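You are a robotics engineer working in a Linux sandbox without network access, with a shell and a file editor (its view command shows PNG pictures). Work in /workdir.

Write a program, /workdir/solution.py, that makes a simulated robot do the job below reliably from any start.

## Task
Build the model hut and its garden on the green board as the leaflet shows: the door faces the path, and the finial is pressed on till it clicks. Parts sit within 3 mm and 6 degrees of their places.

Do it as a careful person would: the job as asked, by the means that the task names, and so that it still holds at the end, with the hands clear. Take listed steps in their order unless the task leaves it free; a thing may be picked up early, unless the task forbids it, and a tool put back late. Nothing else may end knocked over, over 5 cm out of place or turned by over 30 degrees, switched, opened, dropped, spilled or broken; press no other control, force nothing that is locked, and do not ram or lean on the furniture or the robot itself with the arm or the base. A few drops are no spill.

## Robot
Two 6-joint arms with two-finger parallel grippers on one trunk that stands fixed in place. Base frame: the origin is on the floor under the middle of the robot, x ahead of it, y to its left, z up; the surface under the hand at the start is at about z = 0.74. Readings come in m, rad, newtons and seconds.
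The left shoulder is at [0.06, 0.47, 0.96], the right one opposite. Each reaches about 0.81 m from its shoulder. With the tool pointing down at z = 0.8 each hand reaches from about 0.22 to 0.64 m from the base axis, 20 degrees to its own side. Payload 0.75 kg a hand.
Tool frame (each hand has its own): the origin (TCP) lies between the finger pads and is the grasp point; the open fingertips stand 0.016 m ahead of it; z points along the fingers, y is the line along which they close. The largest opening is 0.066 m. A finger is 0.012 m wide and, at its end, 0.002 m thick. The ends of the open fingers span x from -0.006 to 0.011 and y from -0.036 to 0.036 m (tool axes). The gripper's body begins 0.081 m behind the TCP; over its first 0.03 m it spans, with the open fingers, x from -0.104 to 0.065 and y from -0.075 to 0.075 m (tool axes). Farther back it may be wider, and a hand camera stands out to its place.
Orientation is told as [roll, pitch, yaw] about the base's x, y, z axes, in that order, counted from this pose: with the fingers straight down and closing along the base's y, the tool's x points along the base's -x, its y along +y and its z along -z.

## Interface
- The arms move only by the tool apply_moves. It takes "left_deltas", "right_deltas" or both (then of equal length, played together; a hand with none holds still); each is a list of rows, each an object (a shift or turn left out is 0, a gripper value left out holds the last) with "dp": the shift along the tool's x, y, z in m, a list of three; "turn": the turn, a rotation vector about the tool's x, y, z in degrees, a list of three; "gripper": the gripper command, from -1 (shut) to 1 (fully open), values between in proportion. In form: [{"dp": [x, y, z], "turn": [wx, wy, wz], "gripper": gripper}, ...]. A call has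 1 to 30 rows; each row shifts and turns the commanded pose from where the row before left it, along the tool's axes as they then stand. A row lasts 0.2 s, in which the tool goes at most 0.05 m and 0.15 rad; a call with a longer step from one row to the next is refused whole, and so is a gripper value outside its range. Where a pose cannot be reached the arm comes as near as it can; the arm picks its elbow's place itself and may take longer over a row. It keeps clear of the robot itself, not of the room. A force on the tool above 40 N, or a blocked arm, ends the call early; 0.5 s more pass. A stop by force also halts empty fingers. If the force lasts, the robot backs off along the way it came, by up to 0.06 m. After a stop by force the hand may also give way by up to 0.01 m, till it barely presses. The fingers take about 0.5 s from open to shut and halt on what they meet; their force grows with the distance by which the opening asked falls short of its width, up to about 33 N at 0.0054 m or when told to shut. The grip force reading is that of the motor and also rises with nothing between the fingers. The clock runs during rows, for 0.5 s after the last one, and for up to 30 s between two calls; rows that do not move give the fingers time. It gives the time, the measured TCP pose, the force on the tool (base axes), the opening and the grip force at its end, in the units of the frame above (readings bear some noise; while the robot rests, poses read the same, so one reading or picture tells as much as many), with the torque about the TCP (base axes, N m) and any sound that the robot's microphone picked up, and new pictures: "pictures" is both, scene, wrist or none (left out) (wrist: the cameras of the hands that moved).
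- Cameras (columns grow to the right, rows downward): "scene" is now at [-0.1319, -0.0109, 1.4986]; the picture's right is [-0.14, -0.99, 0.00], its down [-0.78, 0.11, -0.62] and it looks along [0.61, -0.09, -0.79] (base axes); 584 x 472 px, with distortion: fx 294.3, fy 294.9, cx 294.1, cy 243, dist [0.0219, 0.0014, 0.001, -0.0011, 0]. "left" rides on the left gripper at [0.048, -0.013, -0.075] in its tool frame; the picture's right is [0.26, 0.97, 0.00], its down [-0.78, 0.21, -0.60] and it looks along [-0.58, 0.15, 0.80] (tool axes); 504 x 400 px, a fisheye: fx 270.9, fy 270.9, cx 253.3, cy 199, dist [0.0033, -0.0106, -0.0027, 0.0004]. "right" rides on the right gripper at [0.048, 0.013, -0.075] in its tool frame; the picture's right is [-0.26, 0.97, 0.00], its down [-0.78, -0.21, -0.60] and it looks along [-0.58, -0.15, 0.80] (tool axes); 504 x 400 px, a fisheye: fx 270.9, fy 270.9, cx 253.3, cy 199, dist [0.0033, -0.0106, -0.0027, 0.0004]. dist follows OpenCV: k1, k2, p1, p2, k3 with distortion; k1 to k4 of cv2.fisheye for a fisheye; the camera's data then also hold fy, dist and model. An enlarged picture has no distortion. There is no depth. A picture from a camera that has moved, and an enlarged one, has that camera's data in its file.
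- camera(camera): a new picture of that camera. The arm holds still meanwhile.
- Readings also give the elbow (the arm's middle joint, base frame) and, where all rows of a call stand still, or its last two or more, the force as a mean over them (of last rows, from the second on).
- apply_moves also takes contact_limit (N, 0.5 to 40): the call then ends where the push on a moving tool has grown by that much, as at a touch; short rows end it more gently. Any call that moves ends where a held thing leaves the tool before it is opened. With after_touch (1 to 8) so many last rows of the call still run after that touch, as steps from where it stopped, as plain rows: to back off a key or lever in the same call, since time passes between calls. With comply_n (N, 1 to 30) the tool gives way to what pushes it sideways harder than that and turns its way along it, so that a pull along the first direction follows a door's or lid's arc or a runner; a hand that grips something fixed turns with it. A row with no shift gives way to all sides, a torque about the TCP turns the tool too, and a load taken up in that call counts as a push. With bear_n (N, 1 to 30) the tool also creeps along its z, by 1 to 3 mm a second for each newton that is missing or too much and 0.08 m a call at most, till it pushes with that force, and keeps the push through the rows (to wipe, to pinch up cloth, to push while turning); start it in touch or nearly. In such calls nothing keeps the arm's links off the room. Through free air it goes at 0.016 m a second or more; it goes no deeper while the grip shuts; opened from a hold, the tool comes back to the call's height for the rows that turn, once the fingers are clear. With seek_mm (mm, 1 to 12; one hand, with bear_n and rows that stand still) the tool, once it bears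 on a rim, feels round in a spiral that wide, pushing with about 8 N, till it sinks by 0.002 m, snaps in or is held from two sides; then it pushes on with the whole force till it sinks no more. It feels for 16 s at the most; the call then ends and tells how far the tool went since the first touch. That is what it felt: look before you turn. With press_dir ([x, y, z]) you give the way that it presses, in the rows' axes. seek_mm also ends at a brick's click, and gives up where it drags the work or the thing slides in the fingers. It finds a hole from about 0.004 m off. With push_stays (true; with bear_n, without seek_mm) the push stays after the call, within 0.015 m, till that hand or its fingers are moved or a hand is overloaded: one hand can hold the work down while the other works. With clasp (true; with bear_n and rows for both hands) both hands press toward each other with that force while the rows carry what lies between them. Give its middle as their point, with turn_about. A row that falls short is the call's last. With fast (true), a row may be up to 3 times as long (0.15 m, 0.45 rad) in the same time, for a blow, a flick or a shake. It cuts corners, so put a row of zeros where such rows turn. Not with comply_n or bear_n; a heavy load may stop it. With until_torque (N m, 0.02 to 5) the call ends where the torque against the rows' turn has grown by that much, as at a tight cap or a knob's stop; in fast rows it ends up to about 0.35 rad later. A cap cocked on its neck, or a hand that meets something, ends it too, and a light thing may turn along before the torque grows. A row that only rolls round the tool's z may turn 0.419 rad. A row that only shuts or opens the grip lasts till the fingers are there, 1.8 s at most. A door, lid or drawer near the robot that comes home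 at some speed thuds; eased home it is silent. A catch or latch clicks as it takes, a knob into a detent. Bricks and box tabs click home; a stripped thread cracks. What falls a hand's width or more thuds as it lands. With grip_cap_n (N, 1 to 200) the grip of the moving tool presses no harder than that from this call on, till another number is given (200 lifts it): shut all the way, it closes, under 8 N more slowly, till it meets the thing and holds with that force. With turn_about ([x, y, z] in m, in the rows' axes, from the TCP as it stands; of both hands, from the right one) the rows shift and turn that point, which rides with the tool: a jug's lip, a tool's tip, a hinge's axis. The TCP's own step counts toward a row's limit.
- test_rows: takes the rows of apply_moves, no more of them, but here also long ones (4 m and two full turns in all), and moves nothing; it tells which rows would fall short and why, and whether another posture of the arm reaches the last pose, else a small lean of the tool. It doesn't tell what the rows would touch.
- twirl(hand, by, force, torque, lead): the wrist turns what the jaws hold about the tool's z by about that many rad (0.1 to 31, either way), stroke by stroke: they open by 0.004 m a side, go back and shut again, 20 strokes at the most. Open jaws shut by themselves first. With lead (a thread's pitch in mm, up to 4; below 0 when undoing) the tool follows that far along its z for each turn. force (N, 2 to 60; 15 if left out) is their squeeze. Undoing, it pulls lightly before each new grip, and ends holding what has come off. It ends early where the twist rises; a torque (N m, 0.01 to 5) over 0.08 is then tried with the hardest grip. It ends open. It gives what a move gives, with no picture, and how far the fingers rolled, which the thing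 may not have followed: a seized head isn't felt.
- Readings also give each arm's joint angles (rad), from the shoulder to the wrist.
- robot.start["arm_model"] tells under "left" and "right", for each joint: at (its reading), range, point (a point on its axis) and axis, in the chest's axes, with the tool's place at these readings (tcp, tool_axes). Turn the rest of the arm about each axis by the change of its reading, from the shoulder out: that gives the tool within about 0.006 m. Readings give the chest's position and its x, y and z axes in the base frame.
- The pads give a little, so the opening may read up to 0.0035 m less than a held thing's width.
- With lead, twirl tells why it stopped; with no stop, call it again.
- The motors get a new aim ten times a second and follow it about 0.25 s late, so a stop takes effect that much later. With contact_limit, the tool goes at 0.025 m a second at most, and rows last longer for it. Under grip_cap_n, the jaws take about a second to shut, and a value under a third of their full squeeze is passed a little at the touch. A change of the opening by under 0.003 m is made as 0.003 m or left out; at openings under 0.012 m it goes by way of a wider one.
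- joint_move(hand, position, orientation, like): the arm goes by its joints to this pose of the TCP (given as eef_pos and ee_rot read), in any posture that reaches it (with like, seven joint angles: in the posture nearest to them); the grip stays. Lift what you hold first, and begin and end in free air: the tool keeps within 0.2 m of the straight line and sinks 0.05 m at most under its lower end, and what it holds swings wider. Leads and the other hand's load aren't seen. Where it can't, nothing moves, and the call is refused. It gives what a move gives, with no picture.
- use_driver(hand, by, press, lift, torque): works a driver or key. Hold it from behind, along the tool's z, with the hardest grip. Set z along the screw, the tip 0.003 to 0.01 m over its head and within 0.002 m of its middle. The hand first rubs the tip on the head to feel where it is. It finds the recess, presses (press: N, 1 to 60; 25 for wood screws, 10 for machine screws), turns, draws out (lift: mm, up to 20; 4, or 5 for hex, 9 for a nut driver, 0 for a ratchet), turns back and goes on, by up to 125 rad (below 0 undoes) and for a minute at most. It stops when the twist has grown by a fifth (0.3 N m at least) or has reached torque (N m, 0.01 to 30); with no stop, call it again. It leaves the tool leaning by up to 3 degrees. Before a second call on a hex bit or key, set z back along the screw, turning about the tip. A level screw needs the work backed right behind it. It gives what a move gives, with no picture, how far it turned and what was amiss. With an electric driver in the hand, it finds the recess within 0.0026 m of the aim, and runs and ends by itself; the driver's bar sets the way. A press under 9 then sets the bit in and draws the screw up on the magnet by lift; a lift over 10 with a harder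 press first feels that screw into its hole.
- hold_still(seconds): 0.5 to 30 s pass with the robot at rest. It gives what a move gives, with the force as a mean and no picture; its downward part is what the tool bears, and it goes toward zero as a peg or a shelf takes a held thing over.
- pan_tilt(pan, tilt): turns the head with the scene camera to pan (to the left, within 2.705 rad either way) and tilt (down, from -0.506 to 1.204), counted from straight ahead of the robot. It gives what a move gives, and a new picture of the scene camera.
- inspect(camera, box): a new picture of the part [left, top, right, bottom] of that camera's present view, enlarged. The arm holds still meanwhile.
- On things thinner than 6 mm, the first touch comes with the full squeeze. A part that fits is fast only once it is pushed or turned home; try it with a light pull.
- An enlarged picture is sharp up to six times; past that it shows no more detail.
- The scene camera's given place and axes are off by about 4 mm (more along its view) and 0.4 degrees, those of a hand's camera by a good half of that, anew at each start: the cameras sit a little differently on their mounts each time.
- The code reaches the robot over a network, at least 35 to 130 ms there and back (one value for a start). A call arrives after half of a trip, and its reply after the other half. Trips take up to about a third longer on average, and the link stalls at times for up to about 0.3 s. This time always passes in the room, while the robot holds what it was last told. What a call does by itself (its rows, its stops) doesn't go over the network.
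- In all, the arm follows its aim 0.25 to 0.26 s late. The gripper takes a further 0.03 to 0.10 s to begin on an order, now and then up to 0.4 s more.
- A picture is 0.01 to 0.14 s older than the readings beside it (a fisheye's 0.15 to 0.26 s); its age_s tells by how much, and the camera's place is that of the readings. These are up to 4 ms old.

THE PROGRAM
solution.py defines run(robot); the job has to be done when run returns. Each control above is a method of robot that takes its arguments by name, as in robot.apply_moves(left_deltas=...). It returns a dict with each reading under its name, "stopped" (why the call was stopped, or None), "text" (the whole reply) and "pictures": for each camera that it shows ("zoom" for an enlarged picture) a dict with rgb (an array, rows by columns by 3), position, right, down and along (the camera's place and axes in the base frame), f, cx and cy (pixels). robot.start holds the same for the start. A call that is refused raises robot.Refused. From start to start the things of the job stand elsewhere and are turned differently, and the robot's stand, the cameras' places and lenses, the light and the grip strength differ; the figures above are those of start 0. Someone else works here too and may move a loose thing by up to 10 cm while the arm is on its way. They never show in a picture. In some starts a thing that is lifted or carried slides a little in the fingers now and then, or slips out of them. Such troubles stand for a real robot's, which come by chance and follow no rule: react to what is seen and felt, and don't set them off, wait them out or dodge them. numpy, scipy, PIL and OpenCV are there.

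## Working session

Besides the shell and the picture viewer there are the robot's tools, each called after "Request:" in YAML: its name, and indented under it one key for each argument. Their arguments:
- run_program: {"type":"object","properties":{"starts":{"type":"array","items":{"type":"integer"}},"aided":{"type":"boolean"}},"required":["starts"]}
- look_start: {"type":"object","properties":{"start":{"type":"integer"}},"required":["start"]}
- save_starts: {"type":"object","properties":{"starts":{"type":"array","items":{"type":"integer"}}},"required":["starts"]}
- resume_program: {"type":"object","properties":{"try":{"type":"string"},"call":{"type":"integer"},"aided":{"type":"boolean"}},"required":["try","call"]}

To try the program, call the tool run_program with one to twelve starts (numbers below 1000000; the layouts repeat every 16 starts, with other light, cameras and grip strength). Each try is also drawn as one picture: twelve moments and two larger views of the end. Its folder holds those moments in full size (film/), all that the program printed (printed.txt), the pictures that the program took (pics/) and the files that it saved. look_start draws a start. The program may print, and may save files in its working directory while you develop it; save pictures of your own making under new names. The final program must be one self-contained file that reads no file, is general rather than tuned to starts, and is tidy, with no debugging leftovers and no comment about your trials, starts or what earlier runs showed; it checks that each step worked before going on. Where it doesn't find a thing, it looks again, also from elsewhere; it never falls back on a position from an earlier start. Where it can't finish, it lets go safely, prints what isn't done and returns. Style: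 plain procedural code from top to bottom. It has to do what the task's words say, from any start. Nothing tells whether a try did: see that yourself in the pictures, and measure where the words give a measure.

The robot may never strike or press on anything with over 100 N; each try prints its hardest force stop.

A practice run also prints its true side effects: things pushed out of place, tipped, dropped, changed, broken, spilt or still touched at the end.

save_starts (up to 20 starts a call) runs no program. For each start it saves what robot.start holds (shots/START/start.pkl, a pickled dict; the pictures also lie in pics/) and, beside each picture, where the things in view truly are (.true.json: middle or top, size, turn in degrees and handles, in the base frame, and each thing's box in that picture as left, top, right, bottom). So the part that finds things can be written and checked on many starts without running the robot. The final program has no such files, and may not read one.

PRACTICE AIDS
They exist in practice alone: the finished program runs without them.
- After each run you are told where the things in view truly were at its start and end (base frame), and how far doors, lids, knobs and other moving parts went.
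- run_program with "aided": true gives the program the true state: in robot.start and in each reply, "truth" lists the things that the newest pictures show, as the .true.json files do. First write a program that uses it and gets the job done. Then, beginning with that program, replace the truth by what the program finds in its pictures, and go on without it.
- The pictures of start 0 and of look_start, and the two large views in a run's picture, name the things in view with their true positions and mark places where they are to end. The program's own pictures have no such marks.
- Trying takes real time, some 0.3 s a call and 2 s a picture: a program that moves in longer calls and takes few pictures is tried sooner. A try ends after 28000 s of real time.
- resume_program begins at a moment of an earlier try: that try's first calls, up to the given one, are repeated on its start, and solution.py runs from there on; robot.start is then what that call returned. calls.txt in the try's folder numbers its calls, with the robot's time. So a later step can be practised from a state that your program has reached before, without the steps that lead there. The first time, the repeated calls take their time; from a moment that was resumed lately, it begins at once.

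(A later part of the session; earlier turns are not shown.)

```bash
cd /workdir; cat src/a_geom.py src/b_kit.py src/c_arm.py
```

```text
"""Builds the model hut and its garden with two soft arms, guided by their cameras."""
from itertools import islice, product

import cv2
import numpy as np
from scipy.linalg import block_diag
from scipy.spatial import ConvexHull
from scipy.spatial.transform import Rotation

MM = 0.001
DEG = np.pi / 180
UP = np.array([0.0, 0.0, 1.0])
TABLE_Z = 0.74


# ---------------------------------------------------------------- poses

def rot_x(a):
    return np.array([[1, 0, 0], [0, np.cos(a), -np.sin(a)], [0, np.sin(a), np.cos(a)]])


def rot_y(a):
    return np.array([[np.cos(a), 0, np.sin(a)], [0, 1, 0], [-np.sin(a), 0, np.cos(a)]])


def rot_z(a):
    return np.array([[np.cos(a), -np.sin(a), 0], [np.sin(a), np.cos(a), 0], [0, 0, 1]])


def pose(place=(0, 0, 0), turn=None):
    T = np.eye(4)
    T[:3, 3] = place
    if turn is not None:
        T[:3, :3] = turn
    return T


def inverse(T):
    return pose(-T[:3, :3].T @ T[:3, 3], T[:3, :3].T)


def carry(T, points):
    return np.asarray(points) @ T[:3, :3].T + T[:3, 3]


def turn_of(vector):
    return cv2.Rodrigues(np.asarray(vector, float))[0]


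def vector_of(turn):
    return Rotation.from_matrix(turn).as_rotvec()


def step_pose(step):
    return pose(step[:3], turn_of(step[3:]))


def step_of(T):
    return np.concatenate([T[:3, 3], vector_of(T[:3, :3])])


def adjoint(T):
    """Turns a small step along a pose's own axes into the shift and turn that it gives the room's origin."""
    R = T[:3, :3]
    return np.block([[R, np.cross(T[:3, 3], R.T).T], [np.zeros((3, 3)), R]])


def shifted(T, shift):
    return pose(T[:3, 3] + shift, T[:3, :3])


def heading(T):
    return np.arctan2(T[1, 0], T[0, 0])


def lean(T):
    return np.arccos(np.clip(T[2, 2], -1, 1))


def wrapped(angle, period=2 * np.pi):
    return (angle + period / 2) % period - period / 2


def length(v):
    return np.linalg.norm(v, axis=-1)


def unit(v):
    return v / (length(v)[..., None] + 1e-12)


# ---------------------------------------------------------------- solids (sizes in mm)

def hull(corners, stuff, flat=False):
    """A convex solid. A flat one is a mark on a face: a hole, a path."""
    corners = np.array(corners, float) * MM
    planes = []
    for plane in ConvexHull(corners).equations:
        if not any(np.allclose(plane, other, atol=1e-6) for other in planes):
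            planes.append(plane)
    planes = np.array(planes)
    on = np.abs(corners @ planes[:, :3].T + planes[:, 3]) < 1e-7
    edges = []
    for i in range(len(planes)):
        for j in range(i):
            ends = corners[on[:, i] & on[:, j]]
            if len(ends) == 2 and (not flat or max(planes[i, 2], planes[j, 2]) > 0.99):
                edges.append([ends[0], ends[1], planes[i, :3], planes[j, :3]])
    middle = corners.mean(0)
    return {'planes': planes[np.arange(8) % len(planes)], 'edges': np.array(edges), 'stuff': stuff, 'flat': flat,
            'corners': corners, 'middle': middle, 'reach': length(corners - middle).max()}


def box(x, y, z, stuff, flat=False):
    return hull([(a, b, c) for a in x for b in y for c in z], stuff, flat)


def span(middle, width):
    return middle - width / 2, middle + width / 2


def turned(profile, stuff, at=(0, 0), flat=False):
    """A round solid from its outline [(radius, height), ...], as a list of cone slices."""
    profile = np.array(profile, float) * MM
    at = np.array(at, float) * MM
    sides = unit(np.diff(profile, axis=0)[:, ::-1] * [1, -1])
    slices = []
    for i in range(len(sides)):
        (r0, z0), (r1, z1) = profile[i], profile[i + 1]
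        rings = [(r1, z1, sides[i], sides[i + 1] if i + 1 < len(sides) else np.array([0.0, 1.0]))]
        if i == 0 and not flat:
            rings.append((r0, z0, sides[0], np.array([0.0, -1.0])))
        slices.append({'cone': np.array([at[0], at[1], r0, z0, r1, z1]), 'rings': rings, 'side': sides[i],
                       'stuff': stuff, 'flat': flat, 'middle': np.array([at[0], at[1], (z0 + z1) / 2]),
                       'reach': np.hypot(max(r0, r1), (z1 - z0) / 2)})
    return slices


def skin_of(solids):
    """Points along the edges of the solids, for collision tests."""
    points = [np.zeros((0, 3))]
    for solid in solids:
        for a, b, _, _ in solid.get('edges', []):
            points.append(np.linspace(a, b, 2 + int(length(b - a) / (6 * MM))))
        if 'cone' in solid:
            x, y, r0, z0, r1, z1 = solid['cone']
            for r, z in np.linspace((r0, z0), (r1, z1), 2 + int((z1 - z0) / (12 * MM))):
                a = np.linspace(0, 2 * np.pi, 8 + int(r / MM), endpoint=False)
                points.append(np.column_stack([x + r * np.cos(a), y + r * np.sin(a), z + 0 * a]))
    return np.unique(np.concatenate(points).round(4), axis=0)


def shape(solids, bulk=None):
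    """What a thing looks like (solids) and the room that it takes (bulk)."""
    bulk = [solid for solid in solids if not solid['flat']] if bulk is None else bulk
    skin = skin_of(bulk)
    middle = (skin.min(0) + skin.max(0)) / 2
    return {'solids': solids, 'bulk': bulk, 'skin': skin, 'middle': middle, 'reach': length(skin - middle).max()}


def distance_to(solids, points):
    """The signed distance of the nearest of the points from the solids; it errs on the small side."""
    nearest = 9.0
    for solid in solids:
        if 'planes' in solid:
            away = (points @ solid['planes'][:, :3].T + solid['planes'][:, 3]).max(-1)
        else:
            x, y, r0, z0, _, z1 = solid['cone']
            side = (length(points[..., :2] - (x, y)) - r0) * solid['side'][0] + (points[..., 2] - z0) * solid['side'][1]
            away = np.maximum(side, np.maximum(z0 - points[..., 2], points[..., 2] - z1))
        nearest = min(nearest, away.min(initial=9.0))
    return nearest


def gap_between(one, other, T, enough):
    """The gap between two shapes, the first at pose T in the other's frame, as far as it is under enough."""
    if length(carry(T, one['middle']) - other['middle']) > one['reach'] + other['reach'] + enough:
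        return enough
    for a, b, step in ((one, other, T), (other, one, inverse(T))):
        points = carry(step, a['skin'])
        points = points[length(points - b['middle']) < b['reach'] + enough]
        if len(points):
            enough = min(enough, distance_to(b['bulk'], points))
    return enough


def body(name, form=None, T=None, parent=None):
    """A rigid thing; T is its pose in its parent, or in the room if it has none."""
    return {'name': name, **(form or {}), 'T': np.eye(4) if T is None else T, 'parent': parent}


def placed(thing):
    return thing['T'] if thing['parent'] is None else placed(thing['parent']) @ thing['T']


def middle_of(thing):
    return carry(placed(thing), thing['middle'])


def rides_on(thing, other):
    return thing is other or (thing['parent'] is not None and rides_on(thing['parent'], other))


def root_of(thing):
    return thing if thing['parent'] is None else root_of(thing['parent'])


def without(things, *left_out):
    return [thing for thing in things if not any(thing is other for other in left_out)]


# ---------------------------------------------------------------- the kit

COLOURS = {'table': (215, 180, 135), 'lawn': (145, 205, 115), 'hole': (73, 113, 57), 'path': (255, 240, 180),
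           'bark': (150, 105, 75), 'holder': (195, 150, 104), 'wall': (255, 215, 88), 'white': (245, 235, 215),
           'pane': (115, 155, 200), 'tile': (215, 115, 78), 'peg': (230, 185, 130), 'blue': (90, 130, 190),
           'gold': (235, 185, 75), 'fir': (85, 145, 88), 'leaf': (133, 212, 99), 'dark': (50, 48, 48),
           'shade': (15, 42, 20), 'paper': (250, 255, 255)}
STUFFS = list(COLOURS)

HUT = (-35.0, 30.0)
POST_HOLES = [(HUT[0] + a, HUT[1] + b) for a in (-38, 38) for b in (-38, 38)]
FENCE_SLOTS = [(-92.0, -80.0), (25.0, -80.0), (92.0, -80.0)]
TREE_HOLE = (90.0, 52.0)
BARREL_HOLE = (66.0, -22.0)
LAWN = 20.0


def board_solids():
    top = (LAWN, LAWN + 0.05)
    solids = [box(span(0, 260), span(0, 200), (1.5, LAWN), 'lawn')]
    solids += [box(span(x, 20.8), span(y, 20.8), top, 'hole', True) for x, y in POST_HOLES]
    solids += [box(span(x, 53), span(y, 6.8), top, 'hole', True) for x, y in FENCE_SLOTS]
    solids += turned([(8.4, z) for z in top], 'hole', TREE_HOLE, True)
    solids += turned([(13.4, z) for z in top], 'hole', BARREL_HOLE, True)
    path = [(-58, -99), (-11.4, -99), (-23.6, -10.7), (-45.8, -10.7)]
    return solids + [hull([(x, y, z) for x, y in path for z in top], 'path', True)]


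def post_solids():
    ridges = [box(span(x, 5.95), span(y, 5.95), (0.2, 79.9), 'bark') for x in (-6.8, 6.8) for y in (-6.8, 6.8)]
    return ridges + [box(span(0, 9.7), span(0, 9.7), (0.22, 79.88), 'bark')]


def wall_solids(kind):
    """A wall runs along its x; its outer face looks along -y."""
    solids = [box(span(0, 63.4), span(0, 5.7), (0.3, 69.6), 'wall')]
    if kind == 'door':
        solids.append(box(span(0, 25.6), (-4.6, -2.5), (0.5, 43.7), 'bark'))
    if kind == 'window':
        solids.append(box(span(0, 25.5), (-4.5, -2.5), (28.2, 53.5), 'white'))
        solids += [box(span(x, 9.7), (-4.6, -4.5), span(z, 9.7), 'pane') for x in (-5.8, 5.8) for z in (35, 46.6)]
    return solids


def fence_solids():
    solids = [box(span(0, 51.4), span(0, 5.6), (0.2, 15.6), 'white'), box(span(0, 46), span(0, 3.9), (28.2, 32.8), 'white')]
    for x in (-21.3, -7.1, 7.1, 21.3):
        outline = [(x - 4.4, 15), (x + 4.4, 15), (x + 4.4, 39), (x, 43.7), (x - 4.4, 39)]
        solids.append(hull([(a, y, z) for a, z in outline for y in (-2.8, 2.8)], 'white'))
    return solids


def block(width, depth, height):
    return [box(span(0, width), span(0, depth), (0, height), 'dark')]


SHAPES = {
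    'post': shape(post_solids(), block(20, 20, 80)),
    'door wall': shape(wall_solids('door'), block(64, 6, 70)),
    'window wall': shape(wall_solids('window'), block(64, 6, 70)),
    'plain wall': shape(wall_solids('plain'), block(64, 6, 70)),
    'fence': shape(fence_solids(), block(52, 6, 44)),
    'barrel': shape(turned([(12, 0), (13, 1), (13, 40.6), (11.8, 41.8)], 'blue')),
    'finial': shape(turned([(12, 0), (11.9, 11.4), (11.1, 15), (6, 20), (4, 25), (1.5, 28.5), (0.4, 29.2)], 'gold')),
    'large roof': shape(turned([(32.5, 0), (34, 1.5), (34, 8.5)], 'peg') + turned([(70.3, 8.5), (63.7, 27.5)], 'tile')
                        + turned([(14, 27.5), (14, 40.2), (12.3, 41.8)], 'peg')),
    'medium roof': shape(turned([(64.2, 0), (49.3, 19.7)], 'tile') + turned([(14, 19.7), (14, 32.2), (12.3, 33.8)], 'peg')),
    'small roof': shape(turned([(50.2, 0), (37.4, 12), (23, 20.5), (7, 24.3)], 'tile')
                        + turned([(7, 24.3), (7, 36.2), (5.4, 37.8)], 'peg')),
    'trunk': shape(turned([(7, 0), (8, 1), (8, 54.8)], 'bark') + turned([(4, 54.8), (4, 93.7), (3, 94.7)], 'peg')),
    'wide crown': shape(turned([(23.6, 0), (27.3, 6.7), (28.1, 15.2), (21, 23.7)], 'fir')
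                        + turned([(4.4, 23.7), (4.4, 23.75)], 'shade', flat=True)),
    'small crown': shape(turned([(16.8, 0), (20, 3.9), (20.2, 12), (15.9, 20), (11.6, 25), (2, 29)], 'leaf')),
}
WEIGHTS = {'large roof': 1.5, 'medium roof': 1.1, 'small roof': 0.5}  # in N

# How the kit is packed in its two trays.
RACK = ([('post', x, 125) for x in (-90, -30, 30, 90)]
        + [('window wall', -55, 60), ('plain wall', 55, 60), ('window wall', -55, -5), ('door wall', 55, -5)]
        + [('fence', x, -70) for x in (-83, 0, 83)] + [('barrel', -55, -125), ('finial', 50, -125)])
TRAY = [('trunk', 85, 135), ('large roof', -55, 90), ('medium roof', -60, -75), ('small roof', 76, -108),
        ('wide crown', 86, 2), ('small crown', 85, 78)]
TRAY_FLOOR = 4.0
TRAY_HALF = np.array([135.0, 170.0])
ROUND = [name for name, _, _ in TRAY] + ['barrel', 'finial']
SYMMETRY = {'post': np.pi / 2, 'plain wall': np.pi, 'fence': np.pi, **{name: 0.0 for name in ROUND}}


def tray_shape(holders):
    x, y = TRAY_HALF
    rims = [box(span(side * (x - 2.5), 5), (-y, y), (0, 12), 'table') for side in (-1, 1)]
    rims += [box((-x, x), span(side * (y - 2.5), 5), (0, 12), 'table') for side in (-1, 1)]
    return shape(holders, rims + [solid for solid in holders if not solid['flat']])


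def rack_solids():
    height = (TRAY_FLOOR, 15.8)
    solids = [box(span(0, 215.8), span(125, 35.8), height, 'holder')]
    solids += [box(span(x, 22), span(125, 22), (15.8, 15.85), 'bark', True) for kind, x, _ in RACK if kind == 'post']
    for kind, x, y in RACK:
        if 'wall' in kind or kind == 'fence':
            half = 26 if kind == 'fence' else 32
            for side in (-1, 1):
                solids.append(box(span(x + side * (half + 2.35), 3), span(y, 7.5), height, 'holder'))
                solids += [box(span(x + side * (half - 1.45), 10.6), span(y + face * 5.6, 3.7), height, 'holder')
                           for face in (-1, 1)]
    return solids


def stand_solids():
    _, x, y = TRAY[0]
    return [box(span(x, 35.6), span(y, 35.6), (TRAY_FLOOR, 17.7), 'holder')] + turned([(9, 17.7), (9, 17.75)], 'bark', (x, y), True)


def leaflet_solids():
    """The leaflet leans back on its stand; its x runs along its foot."""
    return [hull([(x, y, z) for x in (-210, 210) for y, z in ((0, 2), (150, 258), (150, 0))], 'paper')]


# ---------------------------------------------------------------- the arms

SIDES = ('left', 'right')
UPPER_ARM, ELBOW_SKEW, FOREARM, WRIST = np.hypot(0.05955, 0.3), np.arctan2(0.05955, 0.3), 0.3, 0.1998
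TOOL_AXES = np.array([[0.0, 0, 1], [0, 1, 0], [-1, 0, 0]])
FINGERS_DOWN = np.diag([-1.0, 1, -1])
FINGERTIP = 16.5
FULL_OPENING = 66.0
STRETCH = 0.602  # the farthest that a wrist gets from its shoulder
ELBOW_STRETCHED = -1.14
PLINTH = np.array([0.19, 0.85])  # the arms keep out of the room behind this x and under this z
JOINTS_LOW = np.array([-2.2, -1.2, -1.5, -2.6, 0.25, -3.0])
JOINTS_HIGH = np.array([2.2, 1.2, 1.3, 2.6, 2.17, 3.0])
GIVE = np.array([5.5, 5.3, 6.2, 12.0, 12.0, 12.0]) * 1e-3  # rad that a joint yields for each N m


def chain(arm, q):
    """The tool's pose at these joint angles, and a point and the axis of each joint."""
    waist = rot_z(q[0])
    fore = waist @ rot_y(q[1] + q[2])
    elbow = arm['shoulder'] + (waist @ rot_y(q[1] + ELBOW_SKEW))[:, 2] * UPPER_ARM
    wrist = elbow + fore[:, 0] * FOREARM
    rolled = fore @ rot_x(q[3])
    R = rolled @ rot_y(q[4]) @ rot_x(q[5]) @ TOOL_AXES
    points = np.array([arm['shoulder'], arm['shoulder'], elbow, wrist, wrist, wrist])
    axes = np.array([UP, waist[:, 1], waist[:, 1], fore[:, 0], rolled[:, 1], R[:, 2]])
    return pose(wrist + R[:, 2] * WRIST, R), points, axes


def tool_at(arm, q):
    return chain(arm, q)[0]


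def joints_for(arm, T):
    """Joint angles for a tool pose, elbow up; a pose out of reach gives the stretched arm."""
    w = T[:3, 3] - T[:3, 2] * WRIST - arm['shoulder']
    out, far = np.hypot(w[0], w[1]), length(w)
    upper = np.arctan2(out, w[2]) - np.arccos(min(1.0, (UPPER_ARM ** 2 + far ** 2 - FOREARM ** 2) / (2 * UPPER_ARM * far)))
    fore = np.arctan2(UPPER_ARM * np.cos(upper) - w[2], out - UPPER_ARM * np.sin(upper))
    waist = np.arctan2(w[1], w[0])
    M = (rot_z(waist) @ rot_y(fore)).T @ T[:3, :3] @ TOOL_AXES.T
    return np.array([waist, upper - ELBOW_SKEW, fore - upper + ELBOW_SKEW, np.arctan2(M[1, 0], -M[2, 0]),
                     np.arccos(np.clip(M[0, 0], -1, 1)), np.arctan2(M[0, 1], M[0, 2])])


def leeway(arm, T):
    """By what angle a true tool pose may change before a joint is at its limit or the arm is stretched."""
    q = joints_for(arm, T) - arm['offsets']
    slack = STRETCH - length(T[:3, 3] - T[:3, 2] * WRIST - arm['shoulder'])
    return min((q - JOINTS_LOW).min(), (JOINTS_HIGH - q).min(), slack / WRIST)


def jacobian(arm, q, point):
    _, points, axes = chain(arm, q)
    return np.vstack([np.cross(axes, point - points).T, axes.T])


def friction_of(arm, q):
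    """For each joint: how far its aim leads it on average, and by how much more or less it must to move it."""
    T, points, _ = chain(arm, q)
    upper, fore = np.maximum(((T[:3, 3] + points[3]) / 2 - points[1:3]) @ rot_z(q[0])[:, 0], 0.15)
    weight = 0.0 if arm['holds'] is None else WEIGHTS.get(arm['holds']['name'], 0.15)
    sag = np.array([0, -9 * upper, -4 * fore, 0, 0, 0]) * 1e-3 + GIVE * jacobian(arm, q, T[:3, 3])[2] * weight
    return sag, np.array([1.6, 30 * upper, 28 * fore, 1.2, 4.0, 1.0]) * 1e-3


def lead_of(arm, force, moment):
    """How far each joint's aim leads it, as the motors' torques tell; they are reported as a damped wrench."""
    effect = jacobian(arm, arm['q'], chain(arm, arm['q'])[1][3])
    wrench = np.concatenate([force, moment])
    return -GIVE * (effect.T @ wrench + np.clip(0.0028 * np.linalg.solve(effect, wrench) * (1, 1, 1, 0, 0, 0), -1.5, 1.5))


def read_pose(reply, side):
    turn = Rotation.from_euler('xyz', reply[side + '_ee_rot']).as_matrix()
    return pose(reply[side + '_eef_pos'], turn @ FINGERS_DOWN)


def finger_solids(y):
    """One finger, its tip at y from the middle."""
    s = np.sign(y)
    blade = ([(a, y + s * b, FINGERTIP) for a in (-5, 5) for b in (0, 1.5)]
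             + [(a, y + s * b, -38) for a in (-24, 16.5) for b in (5.5, 20)])
    return [hull(blade, 'dark'), box((-28, 25), (y + s * 5.5, y + s * 26), (-58, -38), 'dark'),
            box((-21, 18), (y + s * 7, y + s * 25), (-82, -58), 'dark')]


def palm_solids(side):
    y = -15 if side == 'left' else 15
    return [box((-24, 24), (-77, 77), (-110, -80), 'dark'), box((-36, 36), (-35, 35), (-110, -98), 'dark'),
            box((-30, 28), (-28, 28), (-230, -110), 'dark'), box((-107, -30), (-26, 26), (-142, -96), 'dark'),
            box((24, 66), span(y, 24), (-96, -70), 'dark')]


FINGERS = [shape(finger_solids(-1e-6)), shape(finger_solids(1e-6))]
LIMB = shape([box((-200, 25), (-35, 35), (-35, 35), 'dark')])


def hand_pieces(arm, opening):
    """The palm and both fingers, each with its pose in the tool's frame."""
    return [(arm['palm'], np.eye(4))] + [(finger, pose((0, s * opening * MM / 2, 0))) for s, finger in zip((-1, 1), FINGERS)]


def forearm_piece(arm, T):
    _, points, axes = chain(arm, joints_for(arm, T))
    return LIMB, inverse(T) @ pose(points[3], np.column_stack([axes[3], axes[4], np.cross(axes[3], axes[4])]))


# ---------------------------------------------------------------- what is believed, and how surely

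def doubt(shift, turn, about=(0, 0, 0)):
    """How far a thing may be off along and about its own axes (mm, degrees), turning about a point of it."""
    spread = np.diag(np.concatenate([np.broadcast_to(shift, 3) * MM, np.broadcast_to(turn, 3) * DEG]))
    spread[:3, 3:] = np.cross(about, np.eye(3)).T @ spread[3:, 3:]
    return spread


def track(world, thing, spread):
    """Gives a thing six places in the covariance of all that is estimated."""
    thing['slot'] = slice(len(world['cover']), len(world['cover']) + 6)
    world['tracked'].append(thing)
    world['cover'] = block_diag(world['cover'], spread @ spread.T)
    return thing


def loosen(world, thing, spread):
    world['cover'][thing['slot'], thing['slot']] += spread @ spread.T


def fade(world, thing, kept):
    world['cover'][thing['slot']] *= kept
    world['cover'][:, thing['slot']] *= kept


def put(world, thing, parent, T, spread):
    """Believes a thing anew to be at pose T in a parent."""
    thing['parent'], thing['T'] = parent, T
    fade(world, thing, 0.0)
    loosen(world, thing, spread)


def sway(world, thing):
    """How each estimated value moves a thing, as the shift and turn that it gives the room's origin."""
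    effect = np.zeros((6, len(world['cover'])))
    while thing is not None:
        if 'offsets' in thing:
            effect[:, thing['slot']] = jacobian(thing, thing['q'] + thing['offsets'], np.zeros(3))
        elif 'slot' in thing:
            effect[:, thing['slot']] = adjoint(placed(thing))
        thing = thing['parent']
    return effect


def attach(world, thing, parent):
    """From now on the thing rides on the parent."""
    T = placed(thing)
    change = np.eye(len(world['cover']))
    change[thing['slot']] = adjoint(inverse(T)) @ (sway(world, thing) - sway(world, parent))
    world['cover'] = change @ world['cover'] @ change.T
    thing['parent'], thing['T'] = parent, T if parent is None else inverse(placed(parent)) @ T


def snapshot(world):
    return [thing['offsets' if 'offsets' in thing else 'T'] for thing in world['tracked']]


def nudge(world, homes, step):
    """Sets all estimates a step away from a snapshot."""
    for thing, home in zip(world['tracked'], homes):
        if 'offsets' in thing:
            thing['offsets'] = home + step[thing['slot']]
            thing['T'] = tool_at(thing, thing['q'] + thing['offsets'])
        else:
            thing['T'] = home @ step_pose(step[thing['slot']])


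def remember(world):
    return snapshot(world), world['cover'].copy()


def recall(world, belief):
    nudge(world, belief[0], np.zeros(len(belief[1])))
    world['cover'] = belief[1].copy()


WOBBLE = doubt(0.35, 0.08)


def note(world, arm, T):
    """Takes in a new reading of a tool's pose. What the joint offsets leave unexplained fades with the way gone."""
    step = step_of(inverse(arm['read']) @ T)
    kept = np.exp(-length(step[:3]) / 0.06 - length(step[3:]) / 0.4)
    arm['hand']['T'] = step_pose(kept * step_of(arm['hand']['T']))
    fade(world, arm['hand'], kept)
    loosen(world, arm['hand'], WOBBLE * np.sqrt(1 - kept ** 2))
    loosen(world, arm, np.eye(6) * 2e-4 * (1 - kept))
    arm['read'], arm['q'] = T, joints_for(arm, T)
    arm['T'] = tool_at(arm, arm['q'] + arm['offsets'])


def make_arm(world, side, start):
    """An arm's readings are off by an offset in each joint; its camera sits a little off its given place."""
    T = read_pose(start, side)
    arm = body(side, T=T)
    arm.update(shoulder=np.array(start['chest position']) + start['arm_model'][side]['point'][1], read=T,
               offsets=np.zeros(6), lead=np.zeros(6), opening=start[side + '_gripper_width'] / MM,
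               palm=shape(palm_solids(side)), holds=None)
    arm['q'] = joints_for(arm, T)
    track(world, arm, np.diag([0.016, 0.008, 0.008, 0.04, 0.03, 0.035]))
    arm['hand'] = track(world, body(side + ' hand', parent=arm), WOBBLE)
    mount = inverse(T) @ given_pose(start['pictures'][side])
    arm['camera'] = track(world, body(side, T=mount, parent=arm['hand']), doubt((1.8, 1.8, 2.5), 0.25))
    arm['camera'].update(given=mount, whole=make_view(start['pictures'][side], arm['camera']))
    return arm
```

```bash
cd /workdir; cat src/d_see.py
```

```text
# ---------------------------------------------------------------- cameras

def given_pose(picture):
    axes = np.array([picture['right'], picture['down'], picture['along']], float).T
    u, _, v = np.linalg.svd(axes)
    return pose(picture['position'], u @ v)


def make_view(picture, camera):
    rgb = np.asarray(picture['rgb'], np.float32)
    return {'camera': camera, 'rgb': rgb, 'log': np.log(cv2.GaussianBlur(rgb, (0, 0), 0.7) + 10),
            'focal': np.array([picture['f'], picture.get('fy', picture['f'])]),
            'centre': np.array([picture['cx'], picture['cy']]), 'lens': picture.get('model'),
            'dist': picture.get('dist'), 'size': np.array(rgb.shape[1::-1]), 'hidden': np.zeros(rgb.shape[:2], np.uint8),
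            'blurred': {}}


def bend(view, x, y, z):
    """Camera coordinates to the picture plane, with the lens's distortion."""
    k = view['dist']
    if view['lens'] == 'fisheye':
        r = np.hypot(x, y) + 1e-12
        a = np.arctan2(r, z)
        b = np.minimum(a, 1.3) ** 2
        scale = a * (1 + b * (k[0] + b * (k[1] + b * (k[2] + b * k[3])))) / r
        return np.stack([x * scale, y * scale], -1)
    z = np.maximum(z, 1e-3)
    x, y = x / z, y / z
    if view['lens'] == 'radial':
        b = x * x + y * y
        scale = 1 + b * (k[0] + b * (k[1] + b * k[4]))
        x, y = (x * scale + 2 * k[2] * x * y + k[3] * (b + 2 * x * x),
                y * scale + k[2] * (b + 2 * y * y) + 2 * k[3] * x * y)
    return np.stack([x, y], -1)


def pixels(view, points):
    local = carry(inverse(placed(view['camera'])), points)
    return bend(view, local[..., 0], local[..., 1], local[..., 2]) * view['focal'] + view['centre']


def rays(view, spots):
    want = (np.asarray(spots, float) - view['centre']) / view['focal']
    flat = want.copy()
    for _ in range(1 if view['lens'] is None else 5):
        if view['lens'] == 'fisheye':
            a = length(flat)[..., None] + 1e-12
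            local = np.concatenate([flat * np.sin(a) / a, np.cos(a)], -1)
        else:
            local = np.concatenate([flat, np.ones_like(flat[..., :1])], -1)
        flat = flat + want - bend(view, local[..., 0], local[..., 1], local[..., 2])
    return unit(local) @ placed(view['camera'])[:3, :3].T


def on_level(view, spots, z):
    eye, way = placed(view['camera'])[:3, 3], rays(view, spots)
    return eye + way * ((z - eye[2]) / way[..., 2])[..., None]


def sample(image, spots):
    spots = np.asarray(spots, np.float32)
    if spots.size == 0:
        return np.zeros(spots.shape[:-1] + image.shape[2:])
    grid = spots.reshape(len(spots), -1, 2)
    found = [cv2.remap(image, grid[k:k + 30000], None, cv2.INTER_LINEAR, borderMode=cv2.BORDER_REPLICATE)
             for k in range(0, len(grid), 30000)]
    return np.concatenate(found).reshape(spots.shape[:-1] + image.shape[2:])


def in_sight(view, spots, margin=3):
    inside = np.all((spots > margin) & (spots < view['size'] - 1 - margin), -1)
    return inside & (sample(view['hidden'], spots) == 0)


def hide(view, points, grow):
    """Masks the outline of these points, grown by so many pixels."""
    local = carry(inverse(placed(view['camera'])), points)
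    points = points[local[:, 2] > 0.3 * length(local)]
    if len(points) > 2:
        outline = cv2.convexHull(np.clip(pixels(view, points), -4000, 4000).astype(np.int32))
        cv2.fillConvexPoly(view['hidden'], outline, 1)
        cv2.polylines(view['hidden'], [outline], True, 1, int(np.clip(2 * grow, 1, 200)))


def hide_arms(world, view):
    eye = placed(view['camera'])[:3, 3]
    along = np.linspace(0, 1, 8)[:, None, None]
    for arm in world['arms']:
        own = rides_on(view['camera'], arm)
        T = placed(arm['hand'])
        unsure = np.sqrt(world['cover'][arm['slot'], arm['slot']].trace()) * 0.1 + 1.5 * MM
        for piece, at in hand_pieces(arm, arm['opening']):
            for solid in piece['solids'][:1 if own and piece is arm['palm'] else None]:
                ends = solid['edges'][:, :2]
                points = carry(T @ at, (ends[:, 0] * along + ends[:, 1] * (1 - along)).reshape(-1, 3))
                near = max(length(points - eye).mean(), 0.06)
                hide(view, points, 2 + view['focal'][0] * (0.8 * MM if own else unsure) / near)
        if not own:
            _, joints, _ = chain(arm, arm['q'] + arm['offsets'])
            for a, b in ((joints[1], joints[2]), (joints[2], joints[3]), (joints[3], joints[3] + 0.03 * T[:3, 2])):
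                points = np.linspace(a, b, 8)
                hide(view, points, view['focal'][0] * 0.055 / length(points - eye).min())
    if view['lens'] == 'fisheye':
        view['hidden'] |= cv2.dilate((view['rgb'].max(2) < 4).astype(np.uint8), np.ones((9, 9)))


def take(world, camera, point=None, radius=None):
    """A new picture of a camera; with a point, an enlarged one of what lies within a radius of it."""
    if point is None:
        picture = world['robot'].camera(camera=camera['name'])['pictures'][camera['name']]
    else:
        whole = camera['whole']
        half = radius * whole['focal'][0] / length(point - placed(camera)[:3, 3])
        half = np.clip(half, whole['size'][0] / 13, whole['size'][1] / 2 - 2)
        spot = np.clip(pixels(whole, point), half, whole['size'] - 1 - half)
        frame = [int(round(edge)) for edge in (*(spot - half), *(spot + half))]
        picture = world['robot'].inspect(camera=camera['name'], box=frame)['pictures']['zoom']
    given = camera['given']
    if camera['parent'] is not None:
        arm = camera['parent']['parent']
        note(world, arm, shifted(arm['read'], picture['position'] - (arm['read'] @ given)[:3, 3]))
        given = arm['read'] @ given
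    view = make_view(picture, body('lens', T=inverse(given) @ given_pose(picture), parent=camera))
    hide_arms(world, view)
    return view


# ---------------------------------------------------------------- what a camera should see

def cast(things, eye, ways):
    """For each ray: the distance to the first solid, its stuff and its normal there."""
    far = np.full(len(ways), 9.0)
    stuff = np.zeros(len(ways), int)
    normal = np.tile(UP, (len(ways), 1))
    for thing in things:
        T = placed(thing)
        start, local = carry(inverse(T), eye), ways @ T[:3, :3]
        for solid in thing['solids']:
            to = solid['middle'] - start
            along = local @ to
            near = np.flatnonzero((to @ to - along ** 2 < solid['reach'] ** 2) & (along > -solid['reach']))
            if len(near) == 0:
                continue
            way = local[near] + 1e-12
            t, hit, face = cast_hull(solid, start, way) if 'planes' in solid else cast_cone(solid, start, way)
            hit &= (t > 0) & (t < far[near])
            far[near[hit]] = t[hit]
            stuff[near[hit]] = STUFFS.index(solid['stuff'])
            normal[near[hit]] = face[hit] @ T[:3, :3].T
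    return far, stuff, normal


def cast_hull(solid, start, way):
    planes = solid['planes']
    rate = way @ planes[:, :3].T
    t = -(planes[:, :3] @ start + planes[:, 3]) / rate
    entering = np.where(rate < 0, t, -9.0)
    first = entering.max(1)
    return first, first < np.where(rate >= 0, t, 9.0).min(1), planes[entering.argmax(1), :3]


def cast_cone(solid, start, way):
    x, y, r0, z0, r1, z1 = solid['cone']
    slope = (r1 - r0) / (z1 - z0)
    off, r = start[:2] - (x, y), r0 + slope * (start[2] - z0)
    ends = np.sort((np.array([z0, z1]) - start[2]) / way[:, 2:], 1)
    a = (way[:, :2] ** 2).sum(1) - (slope * way[:, 2]) ** 2
    b = way[:, :2] @ off - slope * way[:, 2] * r
    c = off @ off - r * r
    cap = a * ends[:, 0] ** 2 + 2 * b * ends[:, 0] + c <= 0
    root = b * b - a * c
    t = np.where(cap, ends[:, 0], (-b - np.sqrt(np.abs(root))) / a)
    side = unit(np.column_stack([unit(off + t[:, None] * way[:, :2]), np.full(len(t), -slope)]))
    return t, cap | ((root >= 0) & (t >= ends[:, 0]) & (t <= ends[:, 1])), np.where(cap[:, None], -np.sign(way[:, 2:]) * UP, side)


def edge_points(solid, eye, spacing):
    """Points on a solid's edges and outline: rows of (point, tangent, one normal, the other normal)."""
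    rows = [np.zeros((0, 4, 3))]
    lines = list(solid.get('edges', []))
    if 'cone' in solid:
        x, y, r0, z0, r1, z1 = solid['cone']
        for r, z, one, other in solid['rings']:
            count = int(np.clip(2 * np.pi * r / spacing, 12, 120))
            a = (np.arange(count) + 0.5) * 2 * np.pi / count
            out = np.column_stack([np.cos(a), np.sin(a), 0 * a])
            rows.append(np.stack([out * r + (x, y, z), np.cross(UP, out), out * one[0] + UP * one[1],
                                  out * other[0] + UP * other[1]], 1))
        off = eye[:2] - (x, y)
        graze = (r0 + (r1 - r0) / (z1 - z0) * (eye[2] - z0)) / (length(off) + 1e-9)
        if abs(graze) < 1 and not solid['flat']:
            for a in np.arctan2(off[1], off[0]) + np.arccos(graze) * np.array([-1, 1]):
                out = np.array([np.cos(a), np.sin(a), 0])
                lines.append([out * r0 + (x, y, z0), out * r1 + (x, y, z1), -out, out])
    for a, b, one, other in lines:
        count = int(np.clip(np.round(length(b - a) / spacing), 0, 40))
        part = np.empty((count, 4, 3))
        part[:, 0] = a + np.outer((np.arange(count) + 0.5) / max(count, 1), b - a)
        part[:, 1:] = unit(b - a), one, other
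        rows.append(part)
    return np.concatenate(rows)


TONE = np.array([[0.577, 0.577, 0.577], [1.77, -1.77, 0.0], [1.02, 1.02, -2.04]])
TONES = np.log(np.array([COLOURS[name] for name in STUFFS]) + 10.0) @ TONE.T
SIDE_TONE = np.array([-0.8, 0.2, 0.35])


def in_frame(view, things):
    """The things that may show in a view."""
    ways = rays(view, view['size'] * np.array([(0.5, 0.5), (0, 0), (0, 1), (1, 0), (1, 1)]))
    wide = np.arccos((ways[1:] @ ways[0]).min())
    middles = [middle_of(thing) - placed(view['camera'])[:3, 3] for thing in things]
    return [thing for thing, middle in zip(things, middles)
            if np.arccos(0.9999 * unit(middle) @ ways[0]) < wide + np.arcsin(min(1.0, thing['reach'] / length(middle))) + 0.03]


def expected_edges(view, things, others=(), spacing=7.0):
    """The edges of the things that this view should show, with the change of colour across each."""
    eye = placed(view['camera'])[:3, 3]
    local, owner, own, flat = [np.zeros((0, 4, 3))], [], [], []
    for index, thing in enumerate(things):
        from_eye = carry(inverse(placed(thing)), eye)
        for solid in thing['solids']:
            gap = spacing * max(length(solid['middle'] - from_eye), 0.05) / view['focal'][0]
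            rows = edge_points(solid, from_eye, min(gap, 0.6 * solid['reach']))
            local.append(rows)
            owner += [index] * len(rows)
            own += [STUFFS.index(solid['stuff'])] * len(rows)
            flat += [solid['flat']] * len(rows)
    local, owner, own, flat = np.concatenate(local), np.array(owner, int), np.array(own, int), np.array(flat, bool)
    poses = np.array([placed(thing) for thing in things]).reshape(-1, 4, 4)[owner]
    turned_rows = np.einsum('nij,nkj->nki', poses[:, :3, :3], local)
    points = turned_rows[:, 0] + poses[:, :3, 3]
    facing = np.einsum('nki,ni->nk', turned_rows[:, 2:], unit(eye - points))
    crease = (facing.min(1) > 0) & ~flat
    sharp = (turned_rows[:, 2] * turned_rows[:, 3]).sum(1) < 0.85
    spots = pixels(view, points)
    run = pixels(view, points + 1e-4 * turned_rows[:, 1]) - spots
    keep = (facing.max(1) > 0) & (sharp | ~crease) & in_sight(view, spots)
    shown = length(run) * length(points - eye) / (1e-4 * view['focal'][0])
    keep = np.flatnonzero(keep & (shown > 0.15) & (1.3 * shown > np.arange(len(run)) * 0.618 % 1))
    across = unit(run[keep])[:, ::-1] * (1, -1)
    probes = spots[keep, None] + across[:, None] * np.array([-2.6, -0.8, 0, 0.8, 2.6])[:, None]
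    far, stuff, normal = cast(list(things) + list(others), eye, rays(view, probes).reshape(-1, 3))
    far, stuff, normal = far.reshape(-1, 5), stuff.reshape(-1, 5), normal.reshape(-1, 5, 3)
    good = (far[:, 2] > length(points[keep] - eye) - 0.7 * MM) & (stuff[:, 0] == stuff[:, 1]) & (stuff[:, 3] == stuff[:, 4])
    good &= (stuff[:, 1] == own[keep]) | (stuff[:, 3] == own[keep])
    coloured = stuff[:, 1] != stuff[:, 3]
    plain = ((normal[:, 0] * normal[:, 1]).sum(1) > 0.9) & ((normal[:, 3] * normal[:, 4]).sum(1) > 0.9)
    good &= np.where(coloured, ~crease[keep], plain & ((normal[:, 1] * normal[:, 3]).sum(1) < 0.85))
    tones = TONES[stuff] + SIDE_TONE * (1 - np.maximum(normal[..., 2:], 0))
    change = tones[:, 4] - tones[:, 0]
    keep = keep[good]
    return {'view': view, 'things': list(things), 'owner': owner[keep], 'local': local[keep, 0], 'across': across[good],
            'change': change[good], 'coloured': coloured[good],
            'grain': np.hypot(1.0, 0.45 * MM * view['focal'][0] / length(points[keep] - eye))}


# ---------------------------------------------------------------- fitting the belief to the pictures

def edge_places(edges):
    poses = np.array([placed(thing) for thing in edges['things']]).reshape(-1, 4, 4)[edges['owner']]
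    return np.einsum('nij,nj->ni', poses[:, :3, :3], edges['local']) + poses[:, :3, 3]


def edge_motion(world, edges, spread):
    """Where the edge points lie in the picture, and how each column of the spread moves them."""
    view, points = edges['view'], edge_places(edges)
    spots = pixels(view, points)
    slope = np.stack([pixels(view, points + 1e-5 * axis) - spots for axis in np.eye(3)], -1) / 1e-5
    slope = np.concatenate([slope, np.cross(points[:, None], slope)], -1)
    motion = np.zeros((len(points), 2, spread.shape[1]))
    own = sway(world, view['camera'])
    for index, thing in enumerate(edges['things']):
        mine = edges['owner'] == index
        motion[mine] = slope[mine] @ ((sway(world, thing) - own) @ spread)
    return spots, motion


def likeness(found, change):
    """From 0 to 1: how well the change of colour found across an edge suits the one expected, shade allowed for."""
    change = change + np.clip(found - change, (-0.5, 0, 0), (0.5, 0, 0))
    strength = length(found) + 1e-6
    suit = np.maximum((found * unit(change)).sum(-1) / strength, 0)
    return suit ** 3 * (1 - np.exp(-(strength / (0.3 * length(change) + 0.07)) ** 2))


def match(edges, spots, reach, any_edge):
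    """Seeks each edge across its expected place; gives the offsets in pixels and how sure each is.
    An edge that doesn't show the expected colours counts only with the weight any_edge."""
    view, across = edges['view'], edges['across']
    reach = np.ceil(reach * np.median(edges['grain']))
    steps = np.arange(-reach - 2, reach + 2.01, 0.5)
    line = spots[:, None] + across[:, None] * steps[:, None]
    side = across[:, None, ::-1] * (1.5, -1.5)
    logs = (sample(view['log'], line - side) + sample(view['log'], line) + sample(view['log'], line + side)) / 3
    tones, bright = logs @ TONE.T, np.exp(logs)
    found = (tones[:, 6:] - tones[:, :-6])[:, 1:-1]
    like = np.maximum(likeness(found, edges['change'][:, None]) * edges['coloured'][:, None],
                      any_edge * (1 - np.exp(-(length(found) / 0.2) ** 2)))
    sharp = length(bright[:, 4:-2] - bright[:, 2:-4])
    peak = (sharp[:, 1:-1] >= sharp[:, :-2]) & (sharp[:, 1:-1] > sharp[:, 2:]) & in_sight(view, line[:, 4:-4])
    steep = np.sqrt(sharp[:, 1:-1] / (sharp[:, 1:-1].max(1, keepdims=True) + 1e-6))
    best = (like * peak * steep * np.exp(-0.7 * (steps[4:-4] / reach) ** 2)).argmax(1)
    n = np.arange(len(best))
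    a, b, c = sharp[n, best], sharp[n, best + 1], sharp[n, best + 2]
    return steps[4:-4][best] + np.clip(0.25 * (a - c) / (a - 2 * b + c - 1e-9), -0.25, 0.25), (like * peak)[n, best]


def agreement(view, spots, across, change, width):
    """From 0 to 1 for each spot: how well a blurred picture shows the expected change of colour there."""
    width = round(width, 1)
    if width not in view['blurred']:
        view['blurred'][width] = (cv2.GaussianBlur(view['log'], (0, 0), 0.5 * width) @ TONE.T).astype(np.float32)
    found = sample(view['blurred'][width], spots + across * width) - sample(view['blurred'][width], spots - across * width)
    suit = np.clip((found * change).sum(-1) / (0.8 * length(change) ** 2 + 0.05), 0, 1) * likeness(found, change)
    return np.where(in_sight(view, spots), suit, 0.15)


def search(world, groups, spread, tries=400):
    """Random search, coarse to fine, for the step that lays the colour edges best on the pictures."""
    random = np.random.default_rng(1)
    sets, rows = [], [np.zeros((0, spread.shape[1]))]
    for edges in groups:
        spots, motion = edge_motion(world, edges, spread)
        unsure = length(np.einsum('ni,nij->nj', edges['across'], motion)) > 1.2 * edges['grain']
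        pick = random.permutation(np.flatnonzero(edges['coloured'] & unsure))[:200]
        if len(pick) > 5:
            sets.append((edges, pick, spots[pick], motion[pick]))
            rows.append(motion[pick].reshape(2 * len(pick), -1) / np.sqrt(len(pick)))
    _, sizes, ways = np.linalg.svd(np.concatenate(rows), full_matrices=False)
    ways = ways[sizes > 0.6][:9]
    if len(ways) == 0:
        return np.zeros(spread.shape[1])
    middle, scatter = np.zeros(len(ways)), 1.2 * np.eye(len(ways))
    for level in range(6):
        noise = random.standard_normal((tries * (4 if level == 0 else 1), len(ways)))
        noise[0] = 0
        guesses = middle + noise @ scatter.T
        score = -0.2 * (guesses ** 2).sum(1)
        for edges, pick, spots, motion in sets:
            across, motion = edges['across'][pick], motion @ ways.T
            width = np.clip(0.4 * np.median(length(np.einsum('ni,nij->nj', across, motion @ scatter))), 1.5, 8.0)
            at = spots + (guesses @ motion.reshape(-1, len(ways)).T).reshape(len(guesses), -1, 2)
            score += agreement(edges['view'], at, across, edges['change'][pick], width).sum(1)
        best = guesses[np.argsort(-score)[:tries // 16]]
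        middle = 0.5 * (best[0] + best.mean(0))
        scatter = np.linalg.cholesky(np.atleast_2d(np.cov(best.T)) + 0.08 * scatter @ scatter.T)
    return middle @ ways


def all_edges(world, views, things, spacing):
    groups = [expected_edges(view, in_frame(view, things), in_frame(view, without(known(world), *things)), spacing)
              for view in views]
    return [edges for edges in groups if len(edges['owner'])]


def known(world):
    return [thing for thing in world['things'] if thing['found']]


def fit(world, views, things, needed=(), least=0.5):
    """Moves the estimates till the edges of the things lie on the pictures, and notes for each thing
    how many of its colour edges were in sight and what share was found. Keeps the result only if the needed show."""
    homes = snapshot(world)
    values, ways = np.linalg.eigh(world['cover'])
    spread = ways * np.sqrt(np.maximum(values, 0))
    guess = search(world, all_edges(world, views, things, 11.0), spread)
    for stage, reach in enumerate((4.0, 2.5, 1.7, 1.3)):
        nudge(world, homes, spread @ guess)
        if stage % 2 == 0:
            groups = all_edges(world, views, things, 7.0)
        rows, misses, trust = [np.zeros((0, len(spread)))], [np.zeros(0)], [np.zeros(0)]
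        for edges in groups:
            spots, motion = edge_motion(world, edges, spread)
            edges['miss'], edges['like'] = match(edges, spots, reach, 0.3 * (stage > 1))
            rows.append(np.einsum('ni,nij->nj', edges['across'] / edges['grain'][:, None], motion))
            misses.append(edges['miss'] / edges['grain'])
            trust.append(edges['like'])
        rows, misses, trust = np.concatenate(rows), np.concatenate(misses), np.concatenate(trust)
        step = np.zeros(len(spread))
        for scale in reach * np.array([0.7, 0.5, 0.35, 0.3]):
            weight = 0.6 * trust / (1 + ((misses - rows @ step) / scale) ** 2) ** 1.5
            normal = rows.T @ (rows * weight[:, None]) + np.eye(len(spread))
            step = np.linalg.solve(normal, rows.T @ (weight * misses) - guess)
        guess = guess + step
    for thing in world['things']:
        hits = [np.zeros(0)] + [(np.minimum(edges['like'] / 0.45, 1) * (np.abs(edges['miss']) < 0.9 * edges['grain']))[
            edges['coloured'] & (edges['owner'] == index)] for edges in groups
            for index, other in enumerate(edges['things']) if rides_on(other, thing)]
        hits = np.concatenate(hits)
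        thing['count'], thing['share'] = len(hits), hits.sum() / max(len(hits), 1)
    good = all(thing['count'] >= 8 and thing['share'] >= least for thing in needed)
    nudge(world, homes, spread @ guess * good)
    if good:
        world['cover'] = spread @ np.linalg.solve(normal, spread.T)
    return good
```

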